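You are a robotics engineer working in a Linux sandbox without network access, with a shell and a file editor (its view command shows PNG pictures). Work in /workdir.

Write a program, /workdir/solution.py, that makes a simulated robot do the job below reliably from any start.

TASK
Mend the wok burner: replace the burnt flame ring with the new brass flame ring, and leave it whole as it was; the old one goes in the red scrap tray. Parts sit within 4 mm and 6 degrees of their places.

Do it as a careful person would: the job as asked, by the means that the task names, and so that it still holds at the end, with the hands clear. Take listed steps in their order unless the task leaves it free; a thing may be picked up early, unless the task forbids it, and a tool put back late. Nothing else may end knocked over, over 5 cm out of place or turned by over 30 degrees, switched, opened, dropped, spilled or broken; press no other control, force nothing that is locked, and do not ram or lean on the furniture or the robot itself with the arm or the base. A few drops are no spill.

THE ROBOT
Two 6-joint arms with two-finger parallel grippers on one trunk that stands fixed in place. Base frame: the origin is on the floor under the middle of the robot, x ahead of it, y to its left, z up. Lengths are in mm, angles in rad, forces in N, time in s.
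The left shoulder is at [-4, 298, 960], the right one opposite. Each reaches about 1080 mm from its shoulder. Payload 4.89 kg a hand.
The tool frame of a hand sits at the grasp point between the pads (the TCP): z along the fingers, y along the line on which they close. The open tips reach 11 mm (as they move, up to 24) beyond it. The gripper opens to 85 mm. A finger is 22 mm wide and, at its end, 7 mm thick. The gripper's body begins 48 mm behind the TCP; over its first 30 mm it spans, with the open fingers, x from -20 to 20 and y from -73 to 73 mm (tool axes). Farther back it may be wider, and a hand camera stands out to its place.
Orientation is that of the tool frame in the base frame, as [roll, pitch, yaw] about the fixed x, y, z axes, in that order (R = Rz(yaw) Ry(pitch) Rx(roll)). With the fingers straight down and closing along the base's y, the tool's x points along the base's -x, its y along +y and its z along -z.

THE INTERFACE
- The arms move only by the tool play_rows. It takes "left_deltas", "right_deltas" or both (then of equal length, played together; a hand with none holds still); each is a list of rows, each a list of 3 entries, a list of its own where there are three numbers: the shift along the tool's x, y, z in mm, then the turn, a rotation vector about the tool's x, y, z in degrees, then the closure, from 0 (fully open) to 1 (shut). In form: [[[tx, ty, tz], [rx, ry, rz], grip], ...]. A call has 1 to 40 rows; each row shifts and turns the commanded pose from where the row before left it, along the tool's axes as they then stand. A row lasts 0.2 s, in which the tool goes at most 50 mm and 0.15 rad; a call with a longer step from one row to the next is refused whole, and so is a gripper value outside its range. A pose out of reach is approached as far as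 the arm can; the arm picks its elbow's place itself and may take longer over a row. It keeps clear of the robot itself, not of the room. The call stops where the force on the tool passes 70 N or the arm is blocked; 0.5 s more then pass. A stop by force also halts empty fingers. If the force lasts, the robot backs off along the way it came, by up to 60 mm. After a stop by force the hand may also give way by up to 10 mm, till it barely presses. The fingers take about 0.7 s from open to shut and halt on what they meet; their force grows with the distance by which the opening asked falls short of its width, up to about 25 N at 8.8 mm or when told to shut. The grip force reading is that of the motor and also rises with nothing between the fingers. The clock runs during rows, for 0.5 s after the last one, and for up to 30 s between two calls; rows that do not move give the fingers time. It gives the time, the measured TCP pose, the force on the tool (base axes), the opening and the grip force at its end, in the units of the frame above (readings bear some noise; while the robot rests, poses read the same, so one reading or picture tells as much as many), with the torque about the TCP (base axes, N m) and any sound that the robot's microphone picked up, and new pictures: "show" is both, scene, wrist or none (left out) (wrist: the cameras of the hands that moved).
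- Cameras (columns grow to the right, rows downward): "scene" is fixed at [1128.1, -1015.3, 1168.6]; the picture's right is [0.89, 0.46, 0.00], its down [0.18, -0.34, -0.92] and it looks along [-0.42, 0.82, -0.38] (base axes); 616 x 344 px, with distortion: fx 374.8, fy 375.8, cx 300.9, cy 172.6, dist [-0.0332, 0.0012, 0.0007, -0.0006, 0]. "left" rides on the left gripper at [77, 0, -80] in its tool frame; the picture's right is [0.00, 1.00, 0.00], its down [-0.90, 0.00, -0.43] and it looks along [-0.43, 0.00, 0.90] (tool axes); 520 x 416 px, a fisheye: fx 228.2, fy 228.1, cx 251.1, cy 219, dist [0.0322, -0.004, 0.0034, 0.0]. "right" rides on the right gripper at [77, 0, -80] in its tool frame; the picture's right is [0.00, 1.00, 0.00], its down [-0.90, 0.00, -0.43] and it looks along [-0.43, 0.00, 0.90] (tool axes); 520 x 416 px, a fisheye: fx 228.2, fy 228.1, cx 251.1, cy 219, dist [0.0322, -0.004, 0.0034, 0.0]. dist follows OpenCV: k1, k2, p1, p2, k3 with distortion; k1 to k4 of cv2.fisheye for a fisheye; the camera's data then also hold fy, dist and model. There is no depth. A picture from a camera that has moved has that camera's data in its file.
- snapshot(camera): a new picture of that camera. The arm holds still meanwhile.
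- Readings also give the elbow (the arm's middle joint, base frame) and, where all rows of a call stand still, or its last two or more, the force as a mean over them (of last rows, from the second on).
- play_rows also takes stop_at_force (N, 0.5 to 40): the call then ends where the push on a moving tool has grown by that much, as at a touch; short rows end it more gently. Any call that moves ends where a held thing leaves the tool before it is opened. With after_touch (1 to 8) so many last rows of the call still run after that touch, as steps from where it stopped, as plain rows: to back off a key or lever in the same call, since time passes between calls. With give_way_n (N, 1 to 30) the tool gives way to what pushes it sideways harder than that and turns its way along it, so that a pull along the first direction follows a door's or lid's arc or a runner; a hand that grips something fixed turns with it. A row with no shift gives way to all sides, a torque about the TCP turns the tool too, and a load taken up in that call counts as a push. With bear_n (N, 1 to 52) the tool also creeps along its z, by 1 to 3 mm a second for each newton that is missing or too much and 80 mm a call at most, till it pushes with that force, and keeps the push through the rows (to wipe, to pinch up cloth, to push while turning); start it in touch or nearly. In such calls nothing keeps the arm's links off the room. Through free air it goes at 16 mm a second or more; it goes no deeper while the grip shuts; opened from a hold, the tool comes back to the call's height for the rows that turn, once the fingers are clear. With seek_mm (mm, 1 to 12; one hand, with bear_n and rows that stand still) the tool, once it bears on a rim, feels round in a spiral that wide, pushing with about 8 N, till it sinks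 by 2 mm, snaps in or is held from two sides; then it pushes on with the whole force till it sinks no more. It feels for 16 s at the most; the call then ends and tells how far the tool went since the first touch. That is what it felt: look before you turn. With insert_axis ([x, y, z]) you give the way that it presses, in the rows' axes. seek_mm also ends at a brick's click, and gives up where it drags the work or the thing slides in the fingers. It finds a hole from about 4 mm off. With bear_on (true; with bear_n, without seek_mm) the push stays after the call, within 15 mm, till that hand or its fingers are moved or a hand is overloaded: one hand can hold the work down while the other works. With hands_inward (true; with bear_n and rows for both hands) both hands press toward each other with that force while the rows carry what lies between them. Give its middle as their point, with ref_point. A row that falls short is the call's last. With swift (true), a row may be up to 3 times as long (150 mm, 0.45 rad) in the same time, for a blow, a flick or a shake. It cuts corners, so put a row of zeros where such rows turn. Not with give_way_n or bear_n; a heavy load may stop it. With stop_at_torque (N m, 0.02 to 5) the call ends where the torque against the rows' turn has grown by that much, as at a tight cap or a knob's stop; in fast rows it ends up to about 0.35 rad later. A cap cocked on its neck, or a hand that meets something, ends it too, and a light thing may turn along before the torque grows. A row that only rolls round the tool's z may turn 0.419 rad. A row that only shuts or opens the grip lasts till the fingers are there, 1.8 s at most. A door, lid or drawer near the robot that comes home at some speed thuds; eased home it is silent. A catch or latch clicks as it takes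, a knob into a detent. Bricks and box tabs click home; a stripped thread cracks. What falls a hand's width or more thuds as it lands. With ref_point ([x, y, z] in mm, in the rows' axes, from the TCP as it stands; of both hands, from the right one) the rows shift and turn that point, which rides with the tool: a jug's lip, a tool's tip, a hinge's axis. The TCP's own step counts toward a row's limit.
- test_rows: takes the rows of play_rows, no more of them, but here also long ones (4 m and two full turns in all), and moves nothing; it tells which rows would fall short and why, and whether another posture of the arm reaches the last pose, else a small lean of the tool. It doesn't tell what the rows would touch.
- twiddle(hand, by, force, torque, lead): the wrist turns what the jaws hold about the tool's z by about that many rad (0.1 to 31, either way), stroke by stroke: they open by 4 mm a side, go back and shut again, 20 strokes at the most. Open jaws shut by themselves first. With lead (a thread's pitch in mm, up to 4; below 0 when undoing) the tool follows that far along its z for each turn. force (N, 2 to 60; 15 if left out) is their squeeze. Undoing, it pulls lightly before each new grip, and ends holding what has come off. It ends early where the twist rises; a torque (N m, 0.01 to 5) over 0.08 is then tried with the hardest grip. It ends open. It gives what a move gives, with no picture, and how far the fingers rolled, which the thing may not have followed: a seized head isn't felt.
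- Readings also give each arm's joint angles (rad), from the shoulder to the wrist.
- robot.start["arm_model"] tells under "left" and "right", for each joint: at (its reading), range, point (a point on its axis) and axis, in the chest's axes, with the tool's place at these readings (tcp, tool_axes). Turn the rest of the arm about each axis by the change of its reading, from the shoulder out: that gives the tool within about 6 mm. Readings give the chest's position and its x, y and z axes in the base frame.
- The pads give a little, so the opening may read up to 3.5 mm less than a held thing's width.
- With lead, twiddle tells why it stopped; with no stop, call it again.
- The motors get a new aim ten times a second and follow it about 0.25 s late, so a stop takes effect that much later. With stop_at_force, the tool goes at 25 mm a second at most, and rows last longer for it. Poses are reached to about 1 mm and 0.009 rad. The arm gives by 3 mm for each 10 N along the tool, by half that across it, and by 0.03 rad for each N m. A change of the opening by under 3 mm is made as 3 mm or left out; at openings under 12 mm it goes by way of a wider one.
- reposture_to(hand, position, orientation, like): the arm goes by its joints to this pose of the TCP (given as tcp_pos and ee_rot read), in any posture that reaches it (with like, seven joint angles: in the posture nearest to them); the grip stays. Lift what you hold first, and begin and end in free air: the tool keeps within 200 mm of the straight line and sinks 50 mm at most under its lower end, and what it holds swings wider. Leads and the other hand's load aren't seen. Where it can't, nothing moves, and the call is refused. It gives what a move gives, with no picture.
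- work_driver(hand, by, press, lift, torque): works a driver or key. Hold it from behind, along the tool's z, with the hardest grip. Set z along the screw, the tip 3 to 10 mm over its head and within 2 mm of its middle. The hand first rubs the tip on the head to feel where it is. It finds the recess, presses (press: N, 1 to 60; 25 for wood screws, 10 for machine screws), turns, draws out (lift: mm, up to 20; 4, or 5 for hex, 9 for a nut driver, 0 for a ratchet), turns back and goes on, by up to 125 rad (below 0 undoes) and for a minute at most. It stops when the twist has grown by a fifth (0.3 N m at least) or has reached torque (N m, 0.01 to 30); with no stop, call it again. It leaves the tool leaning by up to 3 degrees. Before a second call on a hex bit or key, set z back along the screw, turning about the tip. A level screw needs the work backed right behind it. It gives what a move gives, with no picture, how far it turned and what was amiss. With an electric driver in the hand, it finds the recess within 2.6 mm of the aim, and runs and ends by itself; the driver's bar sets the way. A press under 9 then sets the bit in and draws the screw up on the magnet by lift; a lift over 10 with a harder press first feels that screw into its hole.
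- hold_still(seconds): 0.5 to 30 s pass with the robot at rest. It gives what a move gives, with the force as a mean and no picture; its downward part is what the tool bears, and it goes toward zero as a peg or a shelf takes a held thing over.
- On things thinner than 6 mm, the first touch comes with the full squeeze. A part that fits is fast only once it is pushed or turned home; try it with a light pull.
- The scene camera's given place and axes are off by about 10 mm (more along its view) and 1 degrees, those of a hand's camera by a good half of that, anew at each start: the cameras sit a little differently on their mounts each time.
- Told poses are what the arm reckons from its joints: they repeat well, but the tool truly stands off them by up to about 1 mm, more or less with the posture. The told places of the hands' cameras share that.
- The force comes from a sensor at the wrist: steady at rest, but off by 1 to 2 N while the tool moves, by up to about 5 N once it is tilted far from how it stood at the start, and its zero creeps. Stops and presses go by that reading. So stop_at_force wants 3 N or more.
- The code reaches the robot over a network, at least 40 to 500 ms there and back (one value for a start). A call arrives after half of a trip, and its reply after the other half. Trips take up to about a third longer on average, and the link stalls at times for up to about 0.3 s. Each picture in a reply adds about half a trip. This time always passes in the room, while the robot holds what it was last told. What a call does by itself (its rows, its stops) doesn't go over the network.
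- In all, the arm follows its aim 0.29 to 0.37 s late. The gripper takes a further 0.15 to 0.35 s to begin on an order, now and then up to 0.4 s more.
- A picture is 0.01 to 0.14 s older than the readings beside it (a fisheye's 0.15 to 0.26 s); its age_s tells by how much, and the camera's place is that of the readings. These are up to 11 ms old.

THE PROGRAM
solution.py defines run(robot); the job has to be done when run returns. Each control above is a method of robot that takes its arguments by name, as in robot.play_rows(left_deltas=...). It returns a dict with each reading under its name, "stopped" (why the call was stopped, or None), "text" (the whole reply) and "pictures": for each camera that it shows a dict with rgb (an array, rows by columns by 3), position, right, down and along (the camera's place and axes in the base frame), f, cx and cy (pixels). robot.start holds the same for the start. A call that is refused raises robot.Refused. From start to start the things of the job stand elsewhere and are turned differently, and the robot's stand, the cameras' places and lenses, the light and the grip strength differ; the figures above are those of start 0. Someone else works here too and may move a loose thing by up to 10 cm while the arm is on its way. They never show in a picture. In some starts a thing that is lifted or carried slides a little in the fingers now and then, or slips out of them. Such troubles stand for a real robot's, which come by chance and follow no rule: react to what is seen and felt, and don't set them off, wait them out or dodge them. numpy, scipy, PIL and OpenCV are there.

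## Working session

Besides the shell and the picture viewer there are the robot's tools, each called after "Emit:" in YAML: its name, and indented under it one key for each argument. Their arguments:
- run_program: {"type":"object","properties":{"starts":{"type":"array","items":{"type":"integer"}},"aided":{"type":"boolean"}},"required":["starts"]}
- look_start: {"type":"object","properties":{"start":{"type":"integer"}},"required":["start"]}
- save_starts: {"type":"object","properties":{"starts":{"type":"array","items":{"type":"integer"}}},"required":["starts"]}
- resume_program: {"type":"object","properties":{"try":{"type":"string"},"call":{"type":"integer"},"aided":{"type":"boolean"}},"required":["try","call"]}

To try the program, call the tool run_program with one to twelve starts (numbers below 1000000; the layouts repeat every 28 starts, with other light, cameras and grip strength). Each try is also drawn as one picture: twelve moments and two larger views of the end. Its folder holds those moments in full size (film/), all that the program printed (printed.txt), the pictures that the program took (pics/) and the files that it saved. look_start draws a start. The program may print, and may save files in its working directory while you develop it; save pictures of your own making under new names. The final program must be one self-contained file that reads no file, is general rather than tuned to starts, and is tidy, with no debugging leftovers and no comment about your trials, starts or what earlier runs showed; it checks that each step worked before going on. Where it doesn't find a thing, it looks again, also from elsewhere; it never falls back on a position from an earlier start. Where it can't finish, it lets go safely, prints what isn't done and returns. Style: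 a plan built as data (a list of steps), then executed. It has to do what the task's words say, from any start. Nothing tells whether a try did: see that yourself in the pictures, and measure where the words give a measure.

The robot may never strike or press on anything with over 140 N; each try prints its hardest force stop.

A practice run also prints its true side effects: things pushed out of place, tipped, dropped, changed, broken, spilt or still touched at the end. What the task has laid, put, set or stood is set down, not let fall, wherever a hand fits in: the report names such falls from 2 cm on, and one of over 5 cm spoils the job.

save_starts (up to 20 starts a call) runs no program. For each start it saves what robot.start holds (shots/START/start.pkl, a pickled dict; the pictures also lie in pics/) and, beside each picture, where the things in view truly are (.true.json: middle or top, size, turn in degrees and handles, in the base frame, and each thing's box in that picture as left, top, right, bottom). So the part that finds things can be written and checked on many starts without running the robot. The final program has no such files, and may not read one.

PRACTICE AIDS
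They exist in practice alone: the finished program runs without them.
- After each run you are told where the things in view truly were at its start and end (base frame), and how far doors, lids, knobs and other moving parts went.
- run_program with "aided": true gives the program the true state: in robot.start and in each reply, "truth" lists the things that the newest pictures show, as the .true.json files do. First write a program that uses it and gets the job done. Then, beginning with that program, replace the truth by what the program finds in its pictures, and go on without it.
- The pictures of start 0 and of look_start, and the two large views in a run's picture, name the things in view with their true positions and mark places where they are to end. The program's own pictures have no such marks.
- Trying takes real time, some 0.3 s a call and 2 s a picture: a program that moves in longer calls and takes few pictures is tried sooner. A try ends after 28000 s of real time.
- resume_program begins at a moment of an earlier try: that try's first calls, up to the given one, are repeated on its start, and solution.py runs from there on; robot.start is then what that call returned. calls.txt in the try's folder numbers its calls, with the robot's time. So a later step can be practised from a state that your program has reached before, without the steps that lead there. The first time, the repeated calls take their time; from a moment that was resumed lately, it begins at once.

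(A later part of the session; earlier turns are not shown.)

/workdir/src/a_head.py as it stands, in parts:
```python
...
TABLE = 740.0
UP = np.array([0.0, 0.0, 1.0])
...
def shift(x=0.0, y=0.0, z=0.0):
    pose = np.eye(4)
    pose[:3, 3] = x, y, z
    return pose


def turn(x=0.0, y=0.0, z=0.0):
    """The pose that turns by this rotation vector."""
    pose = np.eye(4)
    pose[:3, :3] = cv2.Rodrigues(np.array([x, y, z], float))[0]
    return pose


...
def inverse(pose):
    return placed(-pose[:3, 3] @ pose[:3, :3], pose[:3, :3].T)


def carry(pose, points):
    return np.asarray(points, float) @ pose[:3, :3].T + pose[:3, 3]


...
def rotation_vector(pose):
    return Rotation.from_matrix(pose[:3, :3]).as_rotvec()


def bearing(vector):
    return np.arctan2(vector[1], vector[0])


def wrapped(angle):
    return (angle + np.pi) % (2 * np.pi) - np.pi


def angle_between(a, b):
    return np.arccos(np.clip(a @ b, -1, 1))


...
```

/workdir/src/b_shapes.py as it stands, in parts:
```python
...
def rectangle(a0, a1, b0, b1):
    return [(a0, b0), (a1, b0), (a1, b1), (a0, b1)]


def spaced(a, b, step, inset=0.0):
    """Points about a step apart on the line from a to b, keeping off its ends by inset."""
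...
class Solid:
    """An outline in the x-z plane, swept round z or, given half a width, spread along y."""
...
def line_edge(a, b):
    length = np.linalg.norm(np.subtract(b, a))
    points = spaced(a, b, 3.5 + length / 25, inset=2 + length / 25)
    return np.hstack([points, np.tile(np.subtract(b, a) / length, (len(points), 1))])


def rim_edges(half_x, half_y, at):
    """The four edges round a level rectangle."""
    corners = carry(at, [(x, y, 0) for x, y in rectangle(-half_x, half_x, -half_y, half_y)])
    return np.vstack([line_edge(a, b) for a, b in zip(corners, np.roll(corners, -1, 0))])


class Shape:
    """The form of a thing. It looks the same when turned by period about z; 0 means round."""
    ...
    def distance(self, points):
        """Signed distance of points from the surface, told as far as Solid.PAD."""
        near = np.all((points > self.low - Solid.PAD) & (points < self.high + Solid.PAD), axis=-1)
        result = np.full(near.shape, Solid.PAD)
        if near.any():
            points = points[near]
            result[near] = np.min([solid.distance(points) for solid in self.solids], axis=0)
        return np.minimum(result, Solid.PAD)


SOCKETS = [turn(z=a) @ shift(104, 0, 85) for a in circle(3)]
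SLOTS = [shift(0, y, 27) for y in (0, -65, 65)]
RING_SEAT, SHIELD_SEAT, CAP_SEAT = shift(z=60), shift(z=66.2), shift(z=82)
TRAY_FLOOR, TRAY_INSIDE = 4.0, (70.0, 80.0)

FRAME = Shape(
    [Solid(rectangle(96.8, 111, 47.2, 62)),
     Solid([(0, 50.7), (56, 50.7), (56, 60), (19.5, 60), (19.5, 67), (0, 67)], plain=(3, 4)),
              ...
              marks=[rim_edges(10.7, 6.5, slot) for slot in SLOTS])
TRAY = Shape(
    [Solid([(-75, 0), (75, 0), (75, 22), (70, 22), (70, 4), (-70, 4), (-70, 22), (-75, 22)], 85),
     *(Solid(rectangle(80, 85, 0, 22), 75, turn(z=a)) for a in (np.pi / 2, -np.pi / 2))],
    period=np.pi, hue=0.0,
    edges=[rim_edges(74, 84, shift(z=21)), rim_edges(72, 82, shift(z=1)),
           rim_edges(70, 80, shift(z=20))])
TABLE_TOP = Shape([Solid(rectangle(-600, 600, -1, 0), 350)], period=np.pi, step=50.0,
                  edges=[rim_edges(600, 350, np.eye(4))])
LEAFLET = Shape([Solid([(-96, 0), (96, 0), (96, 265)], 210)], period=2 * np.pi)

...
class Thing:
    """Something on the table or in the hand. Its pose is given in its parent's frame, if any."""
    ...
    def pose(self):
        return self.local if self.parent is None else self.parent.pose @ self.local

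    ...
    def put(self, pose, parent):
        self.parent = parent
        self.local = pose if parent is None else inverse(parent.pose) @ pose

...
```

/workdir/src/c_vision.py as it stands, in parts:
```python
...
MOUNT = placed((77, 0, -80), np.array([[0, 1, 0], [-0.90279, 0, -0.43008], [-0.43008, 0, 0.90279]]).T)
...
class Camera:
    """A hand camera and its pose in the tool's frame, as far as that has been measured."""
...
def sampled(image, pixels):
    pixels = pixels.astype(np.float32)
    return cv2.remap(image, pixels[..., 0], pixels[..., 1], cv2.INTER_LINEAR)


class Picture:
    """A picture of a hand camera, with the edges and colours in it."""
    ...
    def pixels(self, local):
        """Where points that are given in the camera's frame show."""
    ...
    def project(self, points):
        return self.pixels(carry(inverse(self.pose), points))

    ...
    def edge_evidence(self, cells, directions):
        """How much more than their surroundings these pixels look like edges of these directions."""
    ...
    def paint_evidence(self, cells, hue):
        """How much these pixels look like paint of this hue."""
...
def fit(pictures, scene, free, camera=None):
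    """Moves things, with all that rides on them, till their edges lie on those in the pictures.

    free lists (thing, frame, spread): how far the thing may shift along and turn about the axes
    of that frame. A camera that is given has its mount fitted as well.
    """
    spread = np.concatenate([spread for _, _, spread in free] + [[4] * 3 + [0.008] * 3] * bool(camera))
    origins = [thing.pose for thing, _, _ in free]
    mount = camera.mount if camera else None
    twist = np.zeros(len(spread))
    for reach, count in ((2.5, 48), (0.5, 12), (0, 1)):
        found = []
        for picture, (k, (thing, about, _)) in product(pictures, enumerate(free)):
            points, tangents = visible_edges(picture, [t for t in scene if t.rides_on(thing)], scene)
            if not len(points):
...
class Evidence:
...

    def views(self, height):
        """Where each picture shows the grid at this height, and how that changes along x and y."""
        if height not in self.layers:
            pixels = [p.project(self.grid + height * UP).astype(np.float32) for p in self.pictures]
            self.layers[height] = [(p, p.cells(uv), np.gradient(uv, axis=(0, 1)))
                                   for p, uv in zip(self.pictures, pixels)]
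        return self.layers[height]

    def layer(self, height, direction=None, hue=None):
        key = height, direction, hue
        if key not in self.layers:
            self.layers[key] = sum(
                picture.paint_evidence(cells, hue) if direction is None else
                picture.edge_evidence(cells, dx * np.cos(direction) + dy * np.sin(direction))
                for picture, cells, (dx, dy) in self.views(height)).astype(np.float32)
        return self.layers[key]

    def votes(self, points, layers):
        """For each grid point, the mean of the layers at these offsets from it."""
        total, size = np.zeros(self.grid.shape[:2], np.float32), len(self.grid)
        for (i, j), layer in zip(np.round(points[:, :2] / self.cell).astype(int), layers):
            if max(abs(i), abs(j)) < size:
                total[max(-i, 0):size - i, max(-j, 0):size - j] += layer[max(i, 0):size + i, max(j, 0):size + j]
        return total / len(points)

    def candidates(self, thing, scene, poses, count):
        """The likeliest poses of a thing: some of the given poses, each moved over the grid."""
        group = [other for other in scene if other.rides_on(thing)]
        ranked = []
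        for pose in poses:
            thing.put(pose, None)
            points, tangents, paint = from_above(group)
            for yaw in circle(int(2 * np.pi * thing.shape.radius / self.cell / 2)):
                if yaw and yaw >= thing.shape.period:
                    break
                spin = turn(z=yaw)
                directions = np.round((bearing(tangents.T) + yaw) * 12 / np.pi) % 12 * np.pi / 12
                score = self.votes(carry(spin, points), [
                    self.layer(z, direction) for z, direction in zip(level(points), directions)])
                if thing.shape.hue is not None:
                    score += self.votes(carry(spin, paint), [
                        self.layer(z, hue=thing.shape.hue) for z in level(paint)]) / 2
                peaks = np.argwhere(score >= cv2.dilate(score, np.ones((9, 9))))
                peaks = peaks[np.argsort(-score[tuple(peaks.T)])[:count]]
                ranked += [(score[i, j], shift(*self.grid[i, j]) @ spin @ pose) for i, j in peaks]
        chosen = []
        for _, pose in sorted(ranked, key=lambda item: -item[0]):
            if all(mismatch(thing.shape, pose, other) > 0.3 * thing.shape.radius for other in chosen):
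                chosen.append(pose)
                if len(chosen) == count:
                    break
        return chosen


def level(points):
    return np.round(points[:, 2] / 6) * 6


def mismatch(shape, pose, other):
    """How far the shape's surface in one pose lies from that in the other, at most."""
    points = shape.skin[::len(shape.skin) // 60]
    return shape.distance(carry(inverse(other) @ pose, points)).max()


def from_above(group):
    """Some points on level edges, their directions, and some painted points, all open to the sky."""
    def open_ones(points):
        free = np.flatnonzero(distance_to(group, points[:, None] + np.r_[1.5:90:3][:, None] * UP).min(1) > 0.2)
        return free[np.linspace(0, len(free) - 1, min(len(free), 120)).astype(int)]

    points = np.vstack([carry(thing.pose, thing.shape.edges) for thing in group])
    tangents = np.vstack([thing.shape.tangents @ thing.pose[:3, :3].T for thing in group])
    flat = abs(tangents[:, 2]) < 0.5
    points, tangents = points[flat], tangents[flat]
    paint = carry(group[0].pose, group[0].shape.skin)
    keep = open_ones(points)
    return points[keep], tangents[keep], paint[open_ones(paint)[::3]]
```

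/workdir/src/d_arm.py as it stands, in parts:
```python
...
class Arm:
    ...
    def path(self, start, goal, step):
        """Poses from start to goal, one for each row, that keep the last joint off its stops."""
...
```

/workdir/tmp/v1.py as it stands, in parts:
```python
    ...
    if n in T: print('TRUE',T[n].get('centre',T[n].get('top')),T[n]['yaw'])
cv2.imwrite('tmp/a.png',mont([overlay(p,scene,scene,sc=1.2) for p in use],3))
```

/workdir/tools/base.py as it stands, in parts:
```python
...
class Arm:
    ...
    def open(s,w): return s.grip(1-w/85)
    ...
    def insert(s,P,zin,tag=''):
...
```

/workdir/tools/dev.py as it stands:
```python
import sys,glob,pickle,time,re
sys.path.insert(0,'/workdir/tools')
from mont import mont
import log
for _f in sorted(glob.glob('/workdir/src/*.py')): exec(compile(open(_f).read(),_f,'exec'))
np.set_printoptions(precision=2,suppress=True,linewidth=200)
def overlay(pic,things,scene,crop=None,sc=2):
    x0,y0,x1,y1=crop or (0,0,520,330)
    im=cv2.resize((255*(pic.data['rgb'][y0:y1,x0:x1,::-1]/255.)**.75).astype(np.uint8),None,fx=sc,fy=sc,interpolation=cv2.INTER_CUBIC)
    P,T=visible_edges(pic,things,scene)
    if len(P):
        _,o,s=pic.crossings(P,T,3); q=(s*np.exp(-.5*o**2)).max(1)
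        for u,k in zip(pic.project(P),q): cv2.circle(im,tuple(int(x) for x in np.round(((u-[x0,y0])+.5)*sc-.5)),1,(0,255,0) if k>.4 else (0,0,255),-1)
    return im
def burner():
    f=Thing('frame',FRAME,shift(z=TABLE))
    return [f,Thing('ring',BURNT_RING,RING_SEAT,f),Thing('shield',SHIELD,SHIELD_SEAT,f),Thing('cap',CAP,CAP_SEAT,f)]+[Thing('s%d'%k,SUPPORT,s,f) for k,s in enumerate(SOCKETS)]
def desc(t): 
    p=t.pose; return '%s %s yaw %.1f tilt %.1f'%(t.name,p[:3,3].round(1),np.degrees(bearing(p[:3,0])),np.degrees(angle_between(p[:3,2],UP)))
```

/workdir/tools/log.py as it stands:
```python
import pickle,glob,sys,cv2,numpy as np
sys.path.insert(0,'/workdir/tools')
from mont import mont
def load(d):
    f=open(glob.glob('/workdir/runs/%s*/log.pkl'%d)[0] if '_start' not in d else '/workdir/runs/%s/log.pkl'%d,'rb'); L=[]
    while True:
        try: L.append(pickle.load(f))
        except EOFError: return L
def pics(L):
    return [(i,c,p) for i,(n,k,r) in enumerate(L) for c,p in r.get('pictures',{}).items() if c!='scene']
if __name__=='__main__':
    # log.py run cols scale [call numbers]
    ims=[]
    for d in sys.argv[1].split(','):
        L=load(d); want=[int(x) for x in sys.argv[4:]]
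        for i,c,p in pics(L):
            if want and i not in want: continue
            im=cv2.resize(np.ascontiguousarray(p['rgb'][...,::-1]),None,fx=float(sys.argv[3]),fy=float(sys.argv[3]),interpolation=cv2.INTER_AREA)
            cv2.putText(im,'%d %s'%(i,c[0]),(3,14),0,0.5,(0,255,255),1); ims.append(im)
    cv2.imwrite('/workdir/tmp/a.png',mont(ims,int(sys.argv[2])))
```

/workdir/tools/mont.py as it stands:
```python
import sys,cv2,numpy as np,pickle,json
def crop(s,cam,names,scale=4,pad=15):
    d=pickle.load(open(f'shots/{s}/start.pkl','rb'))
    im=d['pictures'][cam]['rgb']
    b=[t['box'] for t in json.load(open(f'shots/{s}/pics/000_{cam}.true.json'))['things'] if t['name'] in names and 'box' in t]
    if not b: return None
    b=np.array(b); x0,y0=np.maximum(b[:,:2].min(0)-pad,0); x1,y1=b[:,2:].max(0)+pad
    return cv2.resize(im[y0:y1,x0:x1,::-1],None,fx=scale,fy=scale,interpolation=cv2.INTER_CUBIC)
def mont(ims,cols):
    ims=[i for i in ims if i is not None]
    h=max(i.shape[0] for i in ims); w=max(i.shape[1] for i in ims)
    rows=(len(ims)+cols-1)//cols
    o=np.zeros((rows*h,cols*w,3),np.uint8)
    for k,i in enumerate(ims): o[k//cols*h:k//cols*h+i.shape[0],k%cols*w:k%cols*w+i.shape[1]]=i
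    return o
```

```bash
cd /workdir; python - <<'E'
s=open('src/c_vision.py').read()
s=s.replace("""            if all(mismatch(thing.shape, pose, other) > 0.3 * thing.shape.radius for other in chosen):
""","""            if all(misfit(thing.shape, pose, other) > (0.3 * thing.shape.radius, 0.5) for other in chosen):
""".replace("all(misfit(thing.shape, pose, other) > (0.3 * thing.shape.radius, 0.5) for other in chosen)","not any(thing.shape.alike(pose, other, 0.3 * thing.shape.radius, 0.5) for other in chosen)"))
i=s.index("def mismatch"); j=s.index("def from_above")
s=s[:i]+s[j:]
s=s.replace("return cv2.remap(image, pixels[..., 0], pixels[..., 1], cv2.INTER_LINEAR)","return cv2.remap(image, pixels[..., 0], pixels[..., 1], cv2.INTER_LINEAR,\n                     borderMode=cv2.BORDER_REPLICATE)")
s=s.replace("[[4] * 3 + [0.008] * 3]","[[5] * 3 + [0.012] * 3]")
open('src/c_vision.py','w').write(s)
s=open('src/b_shapes.py').read()
s=s.replace("""        return np.minimum(result, Solid.PAD)
""","""        return np.minimum(result, Solid.PAD)

    def alike(self, pose, other, distance, angle):
        \"\"\"Whether two poses of this shape differ by less than that distance and angle.\"\"\"
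        change = inverse(other) @ pose
        yaw = wrapped(bearing(change[:3, 0]) * 2 * np.pi / self.period) if self.period else 0
        return (np.linalg.norm(carry(change, self.middle) - self.middle) < distance
                and angle_between(change[:3, 2], UP) < angle
                and abs(yaw) * self.period / (2 * np.pi) < angle)
""")
i=s.index("TRAY = Shape("); j=s.index("TABLE_TOP")
s=s[:i]+"""TRAY = Shape(
    [Solid([(-74, 0), (74, 0), (74, 21.5), (70, 21.5), (70, 4), (-70, 4), (-70, 21.5), (-74, 21.5)], 84),
     *(Solid(rectangle(80, 84, 0, 21.5), 74, turn(z=a)) for a in (np.pi / 2, -np.pi / 2))],
    period=np.pi, hue=0.0,
    edges=[rim_edges(74, 84, shift(z=21.5)), rim_edges(74, 84, shift(z=2)),
           rim_edges(70, 80, shift(z=21.5))])
"""+s[j:]
s=s.replace("points = spaced(a, b, 3.5 + length / 25, inset=2 + length / 25)","points = spaced(a, b, 3.5 + length / 40, inset=2 + length / 20)")
open('src/b_shapes.py','w').write(s)
s=open('tmp/v1.py').read()
s=s.replace("cv2.imwrite(","""own=[p for i,c,p in P if c==side and i in (0,2,6)]+near
for k in range(2):
    R=[x for x in scene if x.parent is None and x.name!='table']
    for x in R: x.put(shift(*x.pose[:2,3],TABLE)@turn(z=bearing(x.pose[:3,0])),None)
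    fit(own,scene,[(x,x.pose,(3,3,.3,.001,.001,.02)) for x in R if x.name!='leaflet'],cams[side]); print([desc(x) for x in R],time.time()-t); d=inverse(MOUNT)@cams[side].mount; print(d[:3,3],rotation_vector(d)*1000)
cv2.imwrite(""")
open('tmp/v1.py','w').write(s)
E
python tmp/v1.py 013_start5
```

```text
    [ 764. -358.] -62 frame [ 757.7 -354.8  747.5] yaw -64.8 tilt 0.7 0.59
    [ 764. -358.] 180 frame [ 757.6 -354.8  747.6] yaw 175.1 tilt 0.7 0.62
    [ 764. -352.] 57 frame [ 757.6 -354.6  747.8] yaw 55.2 tilt 0.7 0.62
    [ 764. -358.] 95 frame [ 762.2 -353.2  744.8] yaw 92.9 tilt 0.3 0.34
frame [ 757.6 -354.8  747.6] yaw 175.1 tilt 0.7 t 1.1 1.2
[764.0, -354.0, 821.0] 55.0
frame [ 764.9 -354.5  739.6] yaw 175.7 tilt 0.0 0.7170958385125825 0.7566418647766113
[-5.52  2.41  6.68] [  3.02   4.28 -21.13]
frame [ 764.9 -354.5  739.6] yaw 176.0 tilt 0.0 0.7185704268595218 1.5626819133758545
[-5.69  2.4   6.68] [  2.88   6.55 -25.69]
    [ 624.88 -134.53] 45 slotted block [ 627.  -136.5  739.8] yaw 45.9 tilt 0.1 0.7
    [ 669.88 -179.53] 39 slotted block [ 673.5 -181.6  739.5] yaw 45.5 tilt 0.0 0.41
    [ 624.88 -214.53] 129 slotted block [ 627.5 -218.5  740.1] yaw 135.1 tilt 0.0 0.2
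slotted block [ 627.  -136.5  739.8] yaw 45.9 tilt 0.1 t 0.4 0.5
TRUE [629.0, -134.0, 753.0] -45.0
    [ 489.88 -274.53] 0 brass flame ring [ 488.1 -273.5  738.8] yaw -0.0 tilt 0.1 0.7
    [ 669.88 -169.53] 0 brass flame ring [ 668.1 -160.6  739.9] yaw 0.0 tilt 0.0 0.3
    [1054.88 -209.53] 0 brass flame ring [1057.1 -206.2  739.9] yaw 0.0 tilt 0.0 0.3
brass flame ring [ 488.1 -273.5  738.8] yaw -0.0 tilt 0.1 t 0.2 0.4
TRUE [490.0, -271.0, 751.0] 133.0
    [ 959.88 -599.53] 139 red scrap tray [ 964.8 -598.5  740.1] yaw 138.1 tilt 0.1 0.66
    [ 964.88 -604.53] 46 red scrap tray [ 950.  -598.3  740.6] yaw 47.3 tilt 0.1 0.47
    [ 899.88 -659.53] 134 red scrap tray [ 895.5 -670.8  739.8] yaw 134.4 tilt 0.1 0.23
red scrap tray [ 964.8 -598.5  740.1] yaw 138.1 tilt 0.1 t 0.2 0.5
TRUE [963.0, -601.0, 751.0] -42.0
    [ 788.88 -552.53] 45 leaflet [ 789.7 -552.   739.5] yaw 45.5 tilt 0.1 0.19
    [ 656.88 -690.53] -135 leaflet [ 655.8 -689.2  739.8] yaw -134.6 tilt 0.0 0.29
    [ 890.88 -306.53] -147 leaflet [ 901.  -324.1  740.3] yaw -146.2 tilt 0.2 0.24
leaflet [ 655.8 -689.2  739.8] yaw -134.6 tilt 0.0 t 0.3 0.5
TRUE [1056.0, -215.0, 873.0] -57.0
    [ 872.88 -278.53] 135 table [ 873.6 -278.2  739.3] yaw 135.6 tilt 0.2 0.62
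    [ 704.88 -118.53] 136 table [ 705.8 -114.1  739.1] yaw 135.6 tilt 0.1 0.46
    [1192.88 -246.53] 45 table [1196.3 -244.8  739.9] yaw 45.5 tilt 0.1 0.41
table [ 873.6 -278.2  739.3] yaw 135.6 tilt 0.2 t 0.4 0.3
['frame [ 764.9 -354.5  739.8] yaw 175.5 tilt 0.0', 'slotted block [ 629.6 -135.   739.9] yaw 45.1 tilt 0.0', 'brass flame ring [ 489.7 -271.7  739.8] yaw -0.0 tilt 0.0', 'red scrap tray [ 963.  -601.4  740.1] yaw 137.7 tilt 0.0', 'leaflet [ 655.8 -689.2  740. ] yaw -134.6 tilt 0.0'] 6.723596096038818
[-5.44  2.4   6.37] [  2.31   2.71 -17.22]
['frame [ 764.9 -354.5  739.8] yaw 175.4 tilt 0.0', 'slotted block [ 629.6 -135.   739.9] yaw 45.1 tilt 0.0', 'brass flame ring [ 489.8 -271.6  739.8] yaw -0.0 tilt 0.0', 'red scrap tray [ 963.  -601.5  740.1] yaw 137.7 tilt 0.0', 'leaflet [ 655.8 -689.2  740. ] yaw -134.6 tilt 0.0'] 8.013898372650146
[-5.44  2.4   6.37] [  2.31   2.68 -17.13]
```

View /workdir/tmp/a.png

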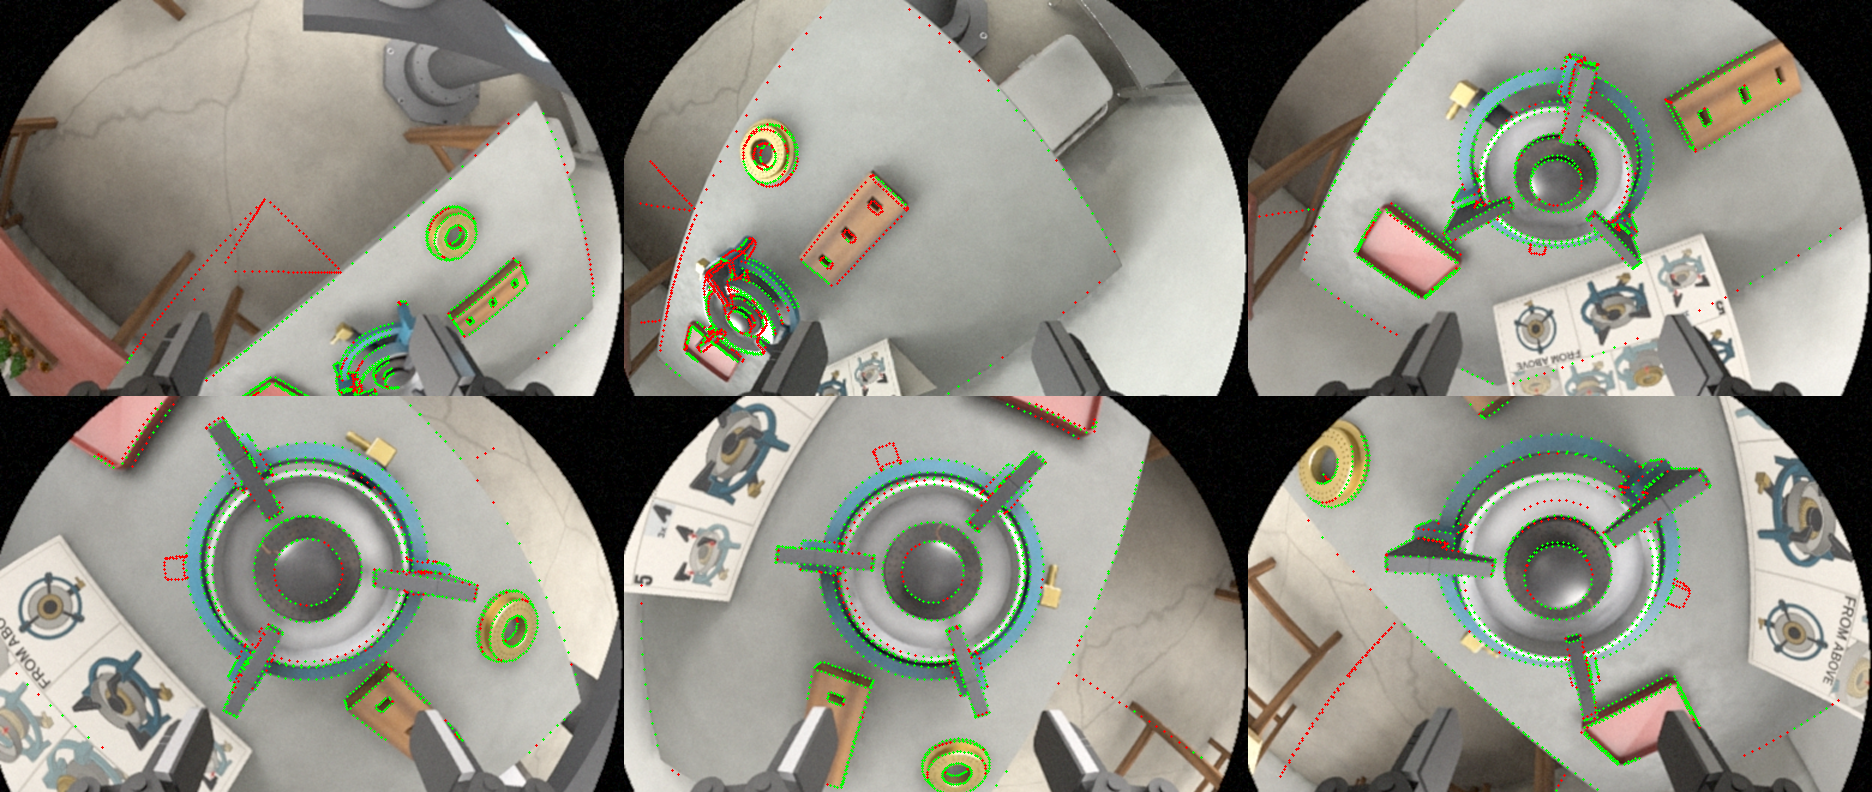

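```bash
cd /workdir; cat > tmp/v2.py <<'E'
import sys; sys.path.insert(0,'tools')
from dev import *
L=log.load('013_start5'); cam=Camera(MOUNT@shift(-5.44,2.4,6.37)@turn(.0023,.0027,-.0171))
P={i:Picture(p,cam,85) for i,c,p in log.pics(L) if c=='right'}
th=Thing('l',LEAFLET,shift(1056,-215,TABLE)@turn(z=np.radians(-57+90)))
cv2.imwrite('tmp/a.png',mont([overlay(P[i],[th],[th],crop=(0,0,520,416),sc=1.2) for i in (6,8,13)],3))
E
python tmp/v2.py
```

```text
(no output)
```

View /workdir/tmp/a.png

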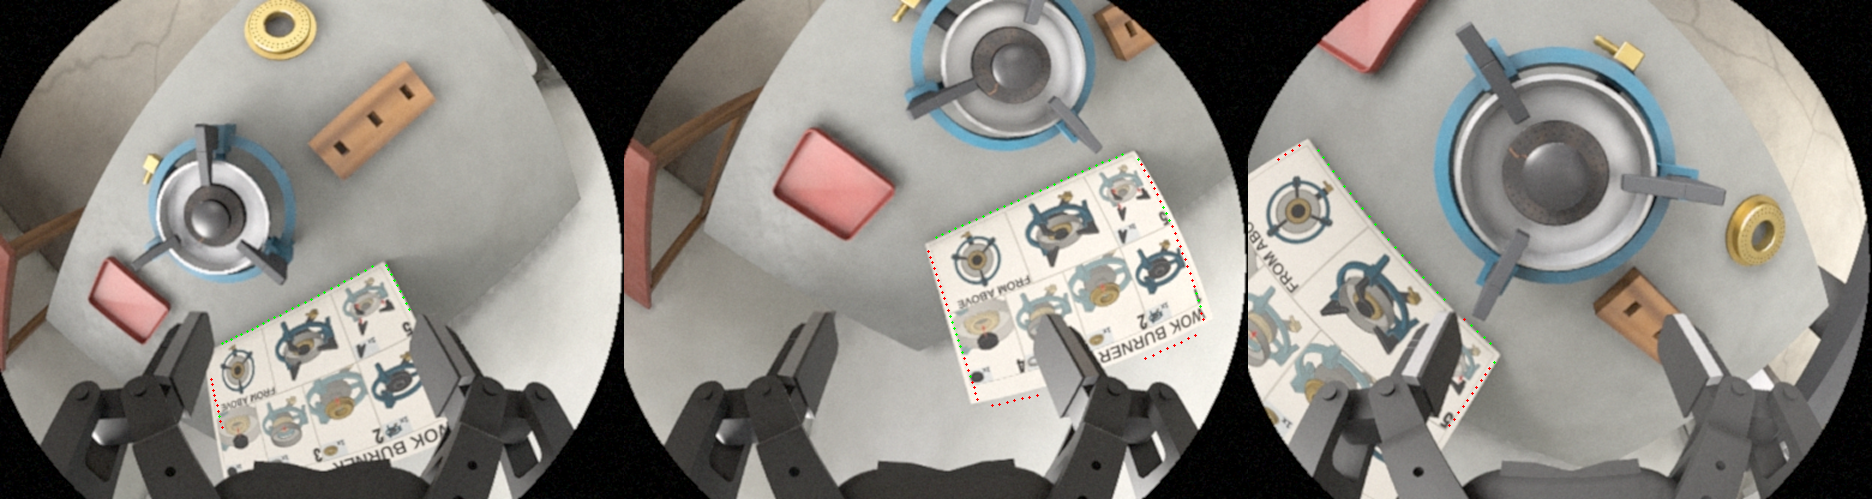

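```bash
cd /workdir; python - <<'E'
s=open('src/b_shapes.py').read()
s=s.replace("LEAFLET = Shape([Solid([(-96, 0), (96, 0), (96, 265)], 210)], period=2 * np.pi)",
"""LEAFLET = Shape([Solid([(-96, 0), (96, 0), (43, 264)], 210)], period=2 * np.pi, step=12.0,
                edges=[line_edge((x, -210, z), (x, 210, z)) for x, z in ((-96, 1), (43, 264))]
                + [line_edge((-96, y, 1), (43, y, 264))[::4] for y in (-210, 210)])""")
open('src/b_shapes.py','w').write(s)
s=open('src/c_vision.py').read()
i=s.index("    def views(self, height):"); j=s.index("    def votes(")
s=s[:i]+'''    def views(self, height):
        """Where each picture shows the grid at this height, and how that changes along x, y, z."""
        if height not in self.layers:
            self.layers[height] = []
            for picture in self.pictures:
                here, above = (picture.project(self.grid + z * UP).astype(np.float32)
                               for z in (height, height + self.cell))
                change = np.stack([*np.gradient(here, axis=(0, 1)), above - here])
                self.layers[height].append((picture, picture.cells(here), change))
        return self.layers[height]

    def layer(self, height, tangent=None, hue=None):
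        """The evidence for an edge along this tangent, or else for paint of this hue."""
        height, direction = round(height / 6) * 6, None
        if tangent is not None:
            tangent = tangent * (1 if tangent[1] > 0 else -1)
            yaw, rise = np.round(np.array([bearing(tangent), np.arcsin(tangent[2] * 0.999)]) / 0.26) * 0.26
            direction = np.cos(yaw) * np.cos(rise), np.sin(yaw) * np.cos(rise), np.sin(rise)
        key = height, direction, hue
        if key not in self.layers:
            self.layers[key] = sum(
                picture.paint_evidence(cells, hue) if direction is None else
                picture.edge_evidence(cells, np.tensordot(np.float32(direction), change, 1))
                for picture, cells, change in self.views(height)).astype(np.float32)
        return self.layers[key]

'''+s[j:]
s=s.replace("""                directions = np.round((bearing(tangents.T) + yaw) * 12 / np.pi) % 12 * np.pi / 12
                score = self.votes(carry(spin, points), [
                    self.layer(z, direction) for z, direction in zip(level(points), directions)])
""","""                score = self.votes(carry(spin, points), map(self.layer, points[:, 2], carry(spin, tangents)))
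""").replace("for z in level(paint)])","for z in paint[:, 2]])")
i=s.index("def level(points)"); j=s.index("def from_above")
s=s[:i]+s[j:]
s=s.replace("""    flat = abs(tangents[:, 2]) < 0.5
""","""    flat = abs(tangents[:, 2]) < 0.93
""").replace("Some points on level edges, their directions,","Some points on edges, their directions,")
open('src/c_vision.py','w').write(s)
E
sed -i 's/^cv2.imwrite.*//' tmp/v1.py; for s in 5 1 2 3 9 11; do python tmp/v1.py 013_start$s | grep -v '^    ' | cut -c1-170 | sed -n '1,2p;7,16p;18p' | grep -v "^\['"; done
```

```text
frame [ 757.5 -354.8  747.7] yaw 175.1 tilt 0.7 t 1.6 1.3
[764.0, -354.0, 821.0] 55.0
slotted block [ 627.  -136.5  739.8] yaw 45.9 tilt 0.1 t 0.5 0.5
TRUE [629.0, -134.0, 753.0] -45.0
brass flame ring [ 488.1 -273.5  738.8] yaw -0.0 tilt 0.1 t 0.2 0.5
TRUE [490.0, -271.0, 751.0] 133.0
red scrap tray [ 964.8 -598.5  740.1] yaw 138.1 tilt 0.1 t 0.3 0.6
TRUE [963.0, -601.0, 751.0] -42.0
leaflet [1055.7 -212.   740.4] yaw 33.7 tilt 0.0 t 1.5 0.2
TRUE [1056.0, -215.0, 873.0] -57.0
table [ 873.6 -278.2  739.4] yaw 135.6 tilt 0.2 t 0.5 0.3
frame [793.6 322.6 748.5] yaw 102.6 tilt 0.4 t 1.6 1.2
[799.0, 324.0, 821.0] 103.0
slotted block [538.5 400.1 740.5] yaw 89.9 tilt 0.1 t 0.5 0.6
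TRUE [540.0, 400.0, 753.0] 0.0
brass flame ring [528.6 220.1 740.8] yaw -0.0 tilt 0.0 t 0.2 0.5
TRUE [530.0, 220.0, 751.0] 142.0
red scrap tray [1101.   271.1  739.5] yaw 142.0 tilt 0.1 t 0.3 0.7
TRUE [1102.0, 272.0, 751.0] -38.0
leaflet [890.3  26.1 740.1] yaw -90.0 tilt 0.0 t 1.7 0.2
TRUE [793.0, 655.0, 873.0] -14.0
table [ 933.7 -478.3  739.8] yaw 89.8 tilt 0.2 t 0.6 0.3
frame [ 867.6 -234.1  738.1] yaw 178.3 tilt 0.2 t 1.6 0.9
[863.0, -223.0, 821.0] 56.0
slotted block [696.5   7.9 739.1] yaw 45.4 tilt 0.2 t 0.5 0.6
TRUE [700.0, 7.0, 753.0] -45.0
brass flame ring [ 614.1 -133.7  738.6] yaw 0.0 tilt 0.1 t 0.2 0.5
TRUE [617.0, -133.0, 751.0] 160.0
red scrap tray [1042.9 -441.4  740. ] yaw 154.7 tilt 0.1 t 0.4 0.7
TRUE [1041.0, -444.0, 751.0] -26.0
leaflet [1087.7    9.6  740.4] yaw 39.8 tilt 0.0 t 1.5 0.2
TRUE [1089.0, 5.0, 873.0] -51.0
table [ 945.9 -137.3  739.8] yaw 135.5 tilt 0.0 t 0.7 0.3
frame [802.6 255.8 738.4] yaw 102.5 tilt 0.3 t 1.7 1.2
[799.0, 251.0, 821.0] 103.0
slotted block [540.1 350.1 740.8] yaw 89.9 tilt 0.0 t 0.6 0.6
TRUE [540.0, 350.0, 753.0] 0.0
brass flame ring [506.5 175.9 741.1] yaw -0.0 tilt 0.0 t 0.2 0.5
TRUE [506.0, 175.0, 751.0] -119.0
red scrap tray [1100.7  291.5  739.2] yaw 169.5 tilt 0.1 t 0.4 0.6
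TRUE [1100.0, 292.0, 751.0] -10.0
leaflet [867.6 -24.5 739.9] yaw -90.1 tilt 0.0 t 1.6 0.2
TRUE [787.0, 591.0, 873.0] 16.0
table [820.7 420.7 739. ] yaw -0.1 tilt 0.1 t 0.6 0.3
frame [ 786.9 -334.6  732.6] yaw 162.4 tilt 0.2 t 1.5 1.3
[794.0, -333.0, 821.0] 42.0
slotted block [ 629.1 -134.7  740.9] yaw 44.9 tilt 0.0 t 0.5 0.6
TRUE [629.0, -134.0, 753.0] -45.0
brass flame ring [ 520.6 -254.7  740.7] yaw -0.0 tilt 0.0 t 0.2 0.6
TRUE [521.0, -254.0, 751.0] -133.0
red scrap tray [ 887.9 -600.7  740.7] yaw 100.2 tilt 0.1 t 0.3 0.6
TRUE [889.0, -600.0, 751.0] -80.0
leaflet [1039.3 -179.5  740.3] yaw 38.7 tilt 0.0 t 1.6 0.2
TRUE [1038.0, -180.0, 873.0] -51.0
table [ 880.9 -286.7  739.5] yaw 135.0 tilt 0.3 t 0.6 0.3
frame [803.9 261.6 738.2] yaw -157.1 tilt 0.4 t 1.7 1.4
[801.0, 259.0, 821.0] 83.0
slotted block [539.2 348.9 740.4] yaw 90.3 tilt 0.0 t 0.5 0.6
TRUE [540.0, 350.0, 753.0] 0.0
brass flame ring [579.6 176.9 740. ] yaw 0.0 tilt 0.1 t 0.2 0.5
TRUE [580.0, 178.0, 751.0] 30.0
red scrap tray [1046.9  201.3  740.1] yaw 6.5 tilt 0.0 t 0.3 0.7
TRUE [1047.0, 198.0, 751.0] 6.0
leaflet [850.5 -22.5 739.7] yaw -89.7 tilt 0.0 t 1.7 0.3
TRUE [926.0, 553.0, 873.0] 10.0
table [ 935.1 -526.8  740. ] yaw 90.4 tilt 0.1 t 0.7 0.3
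```

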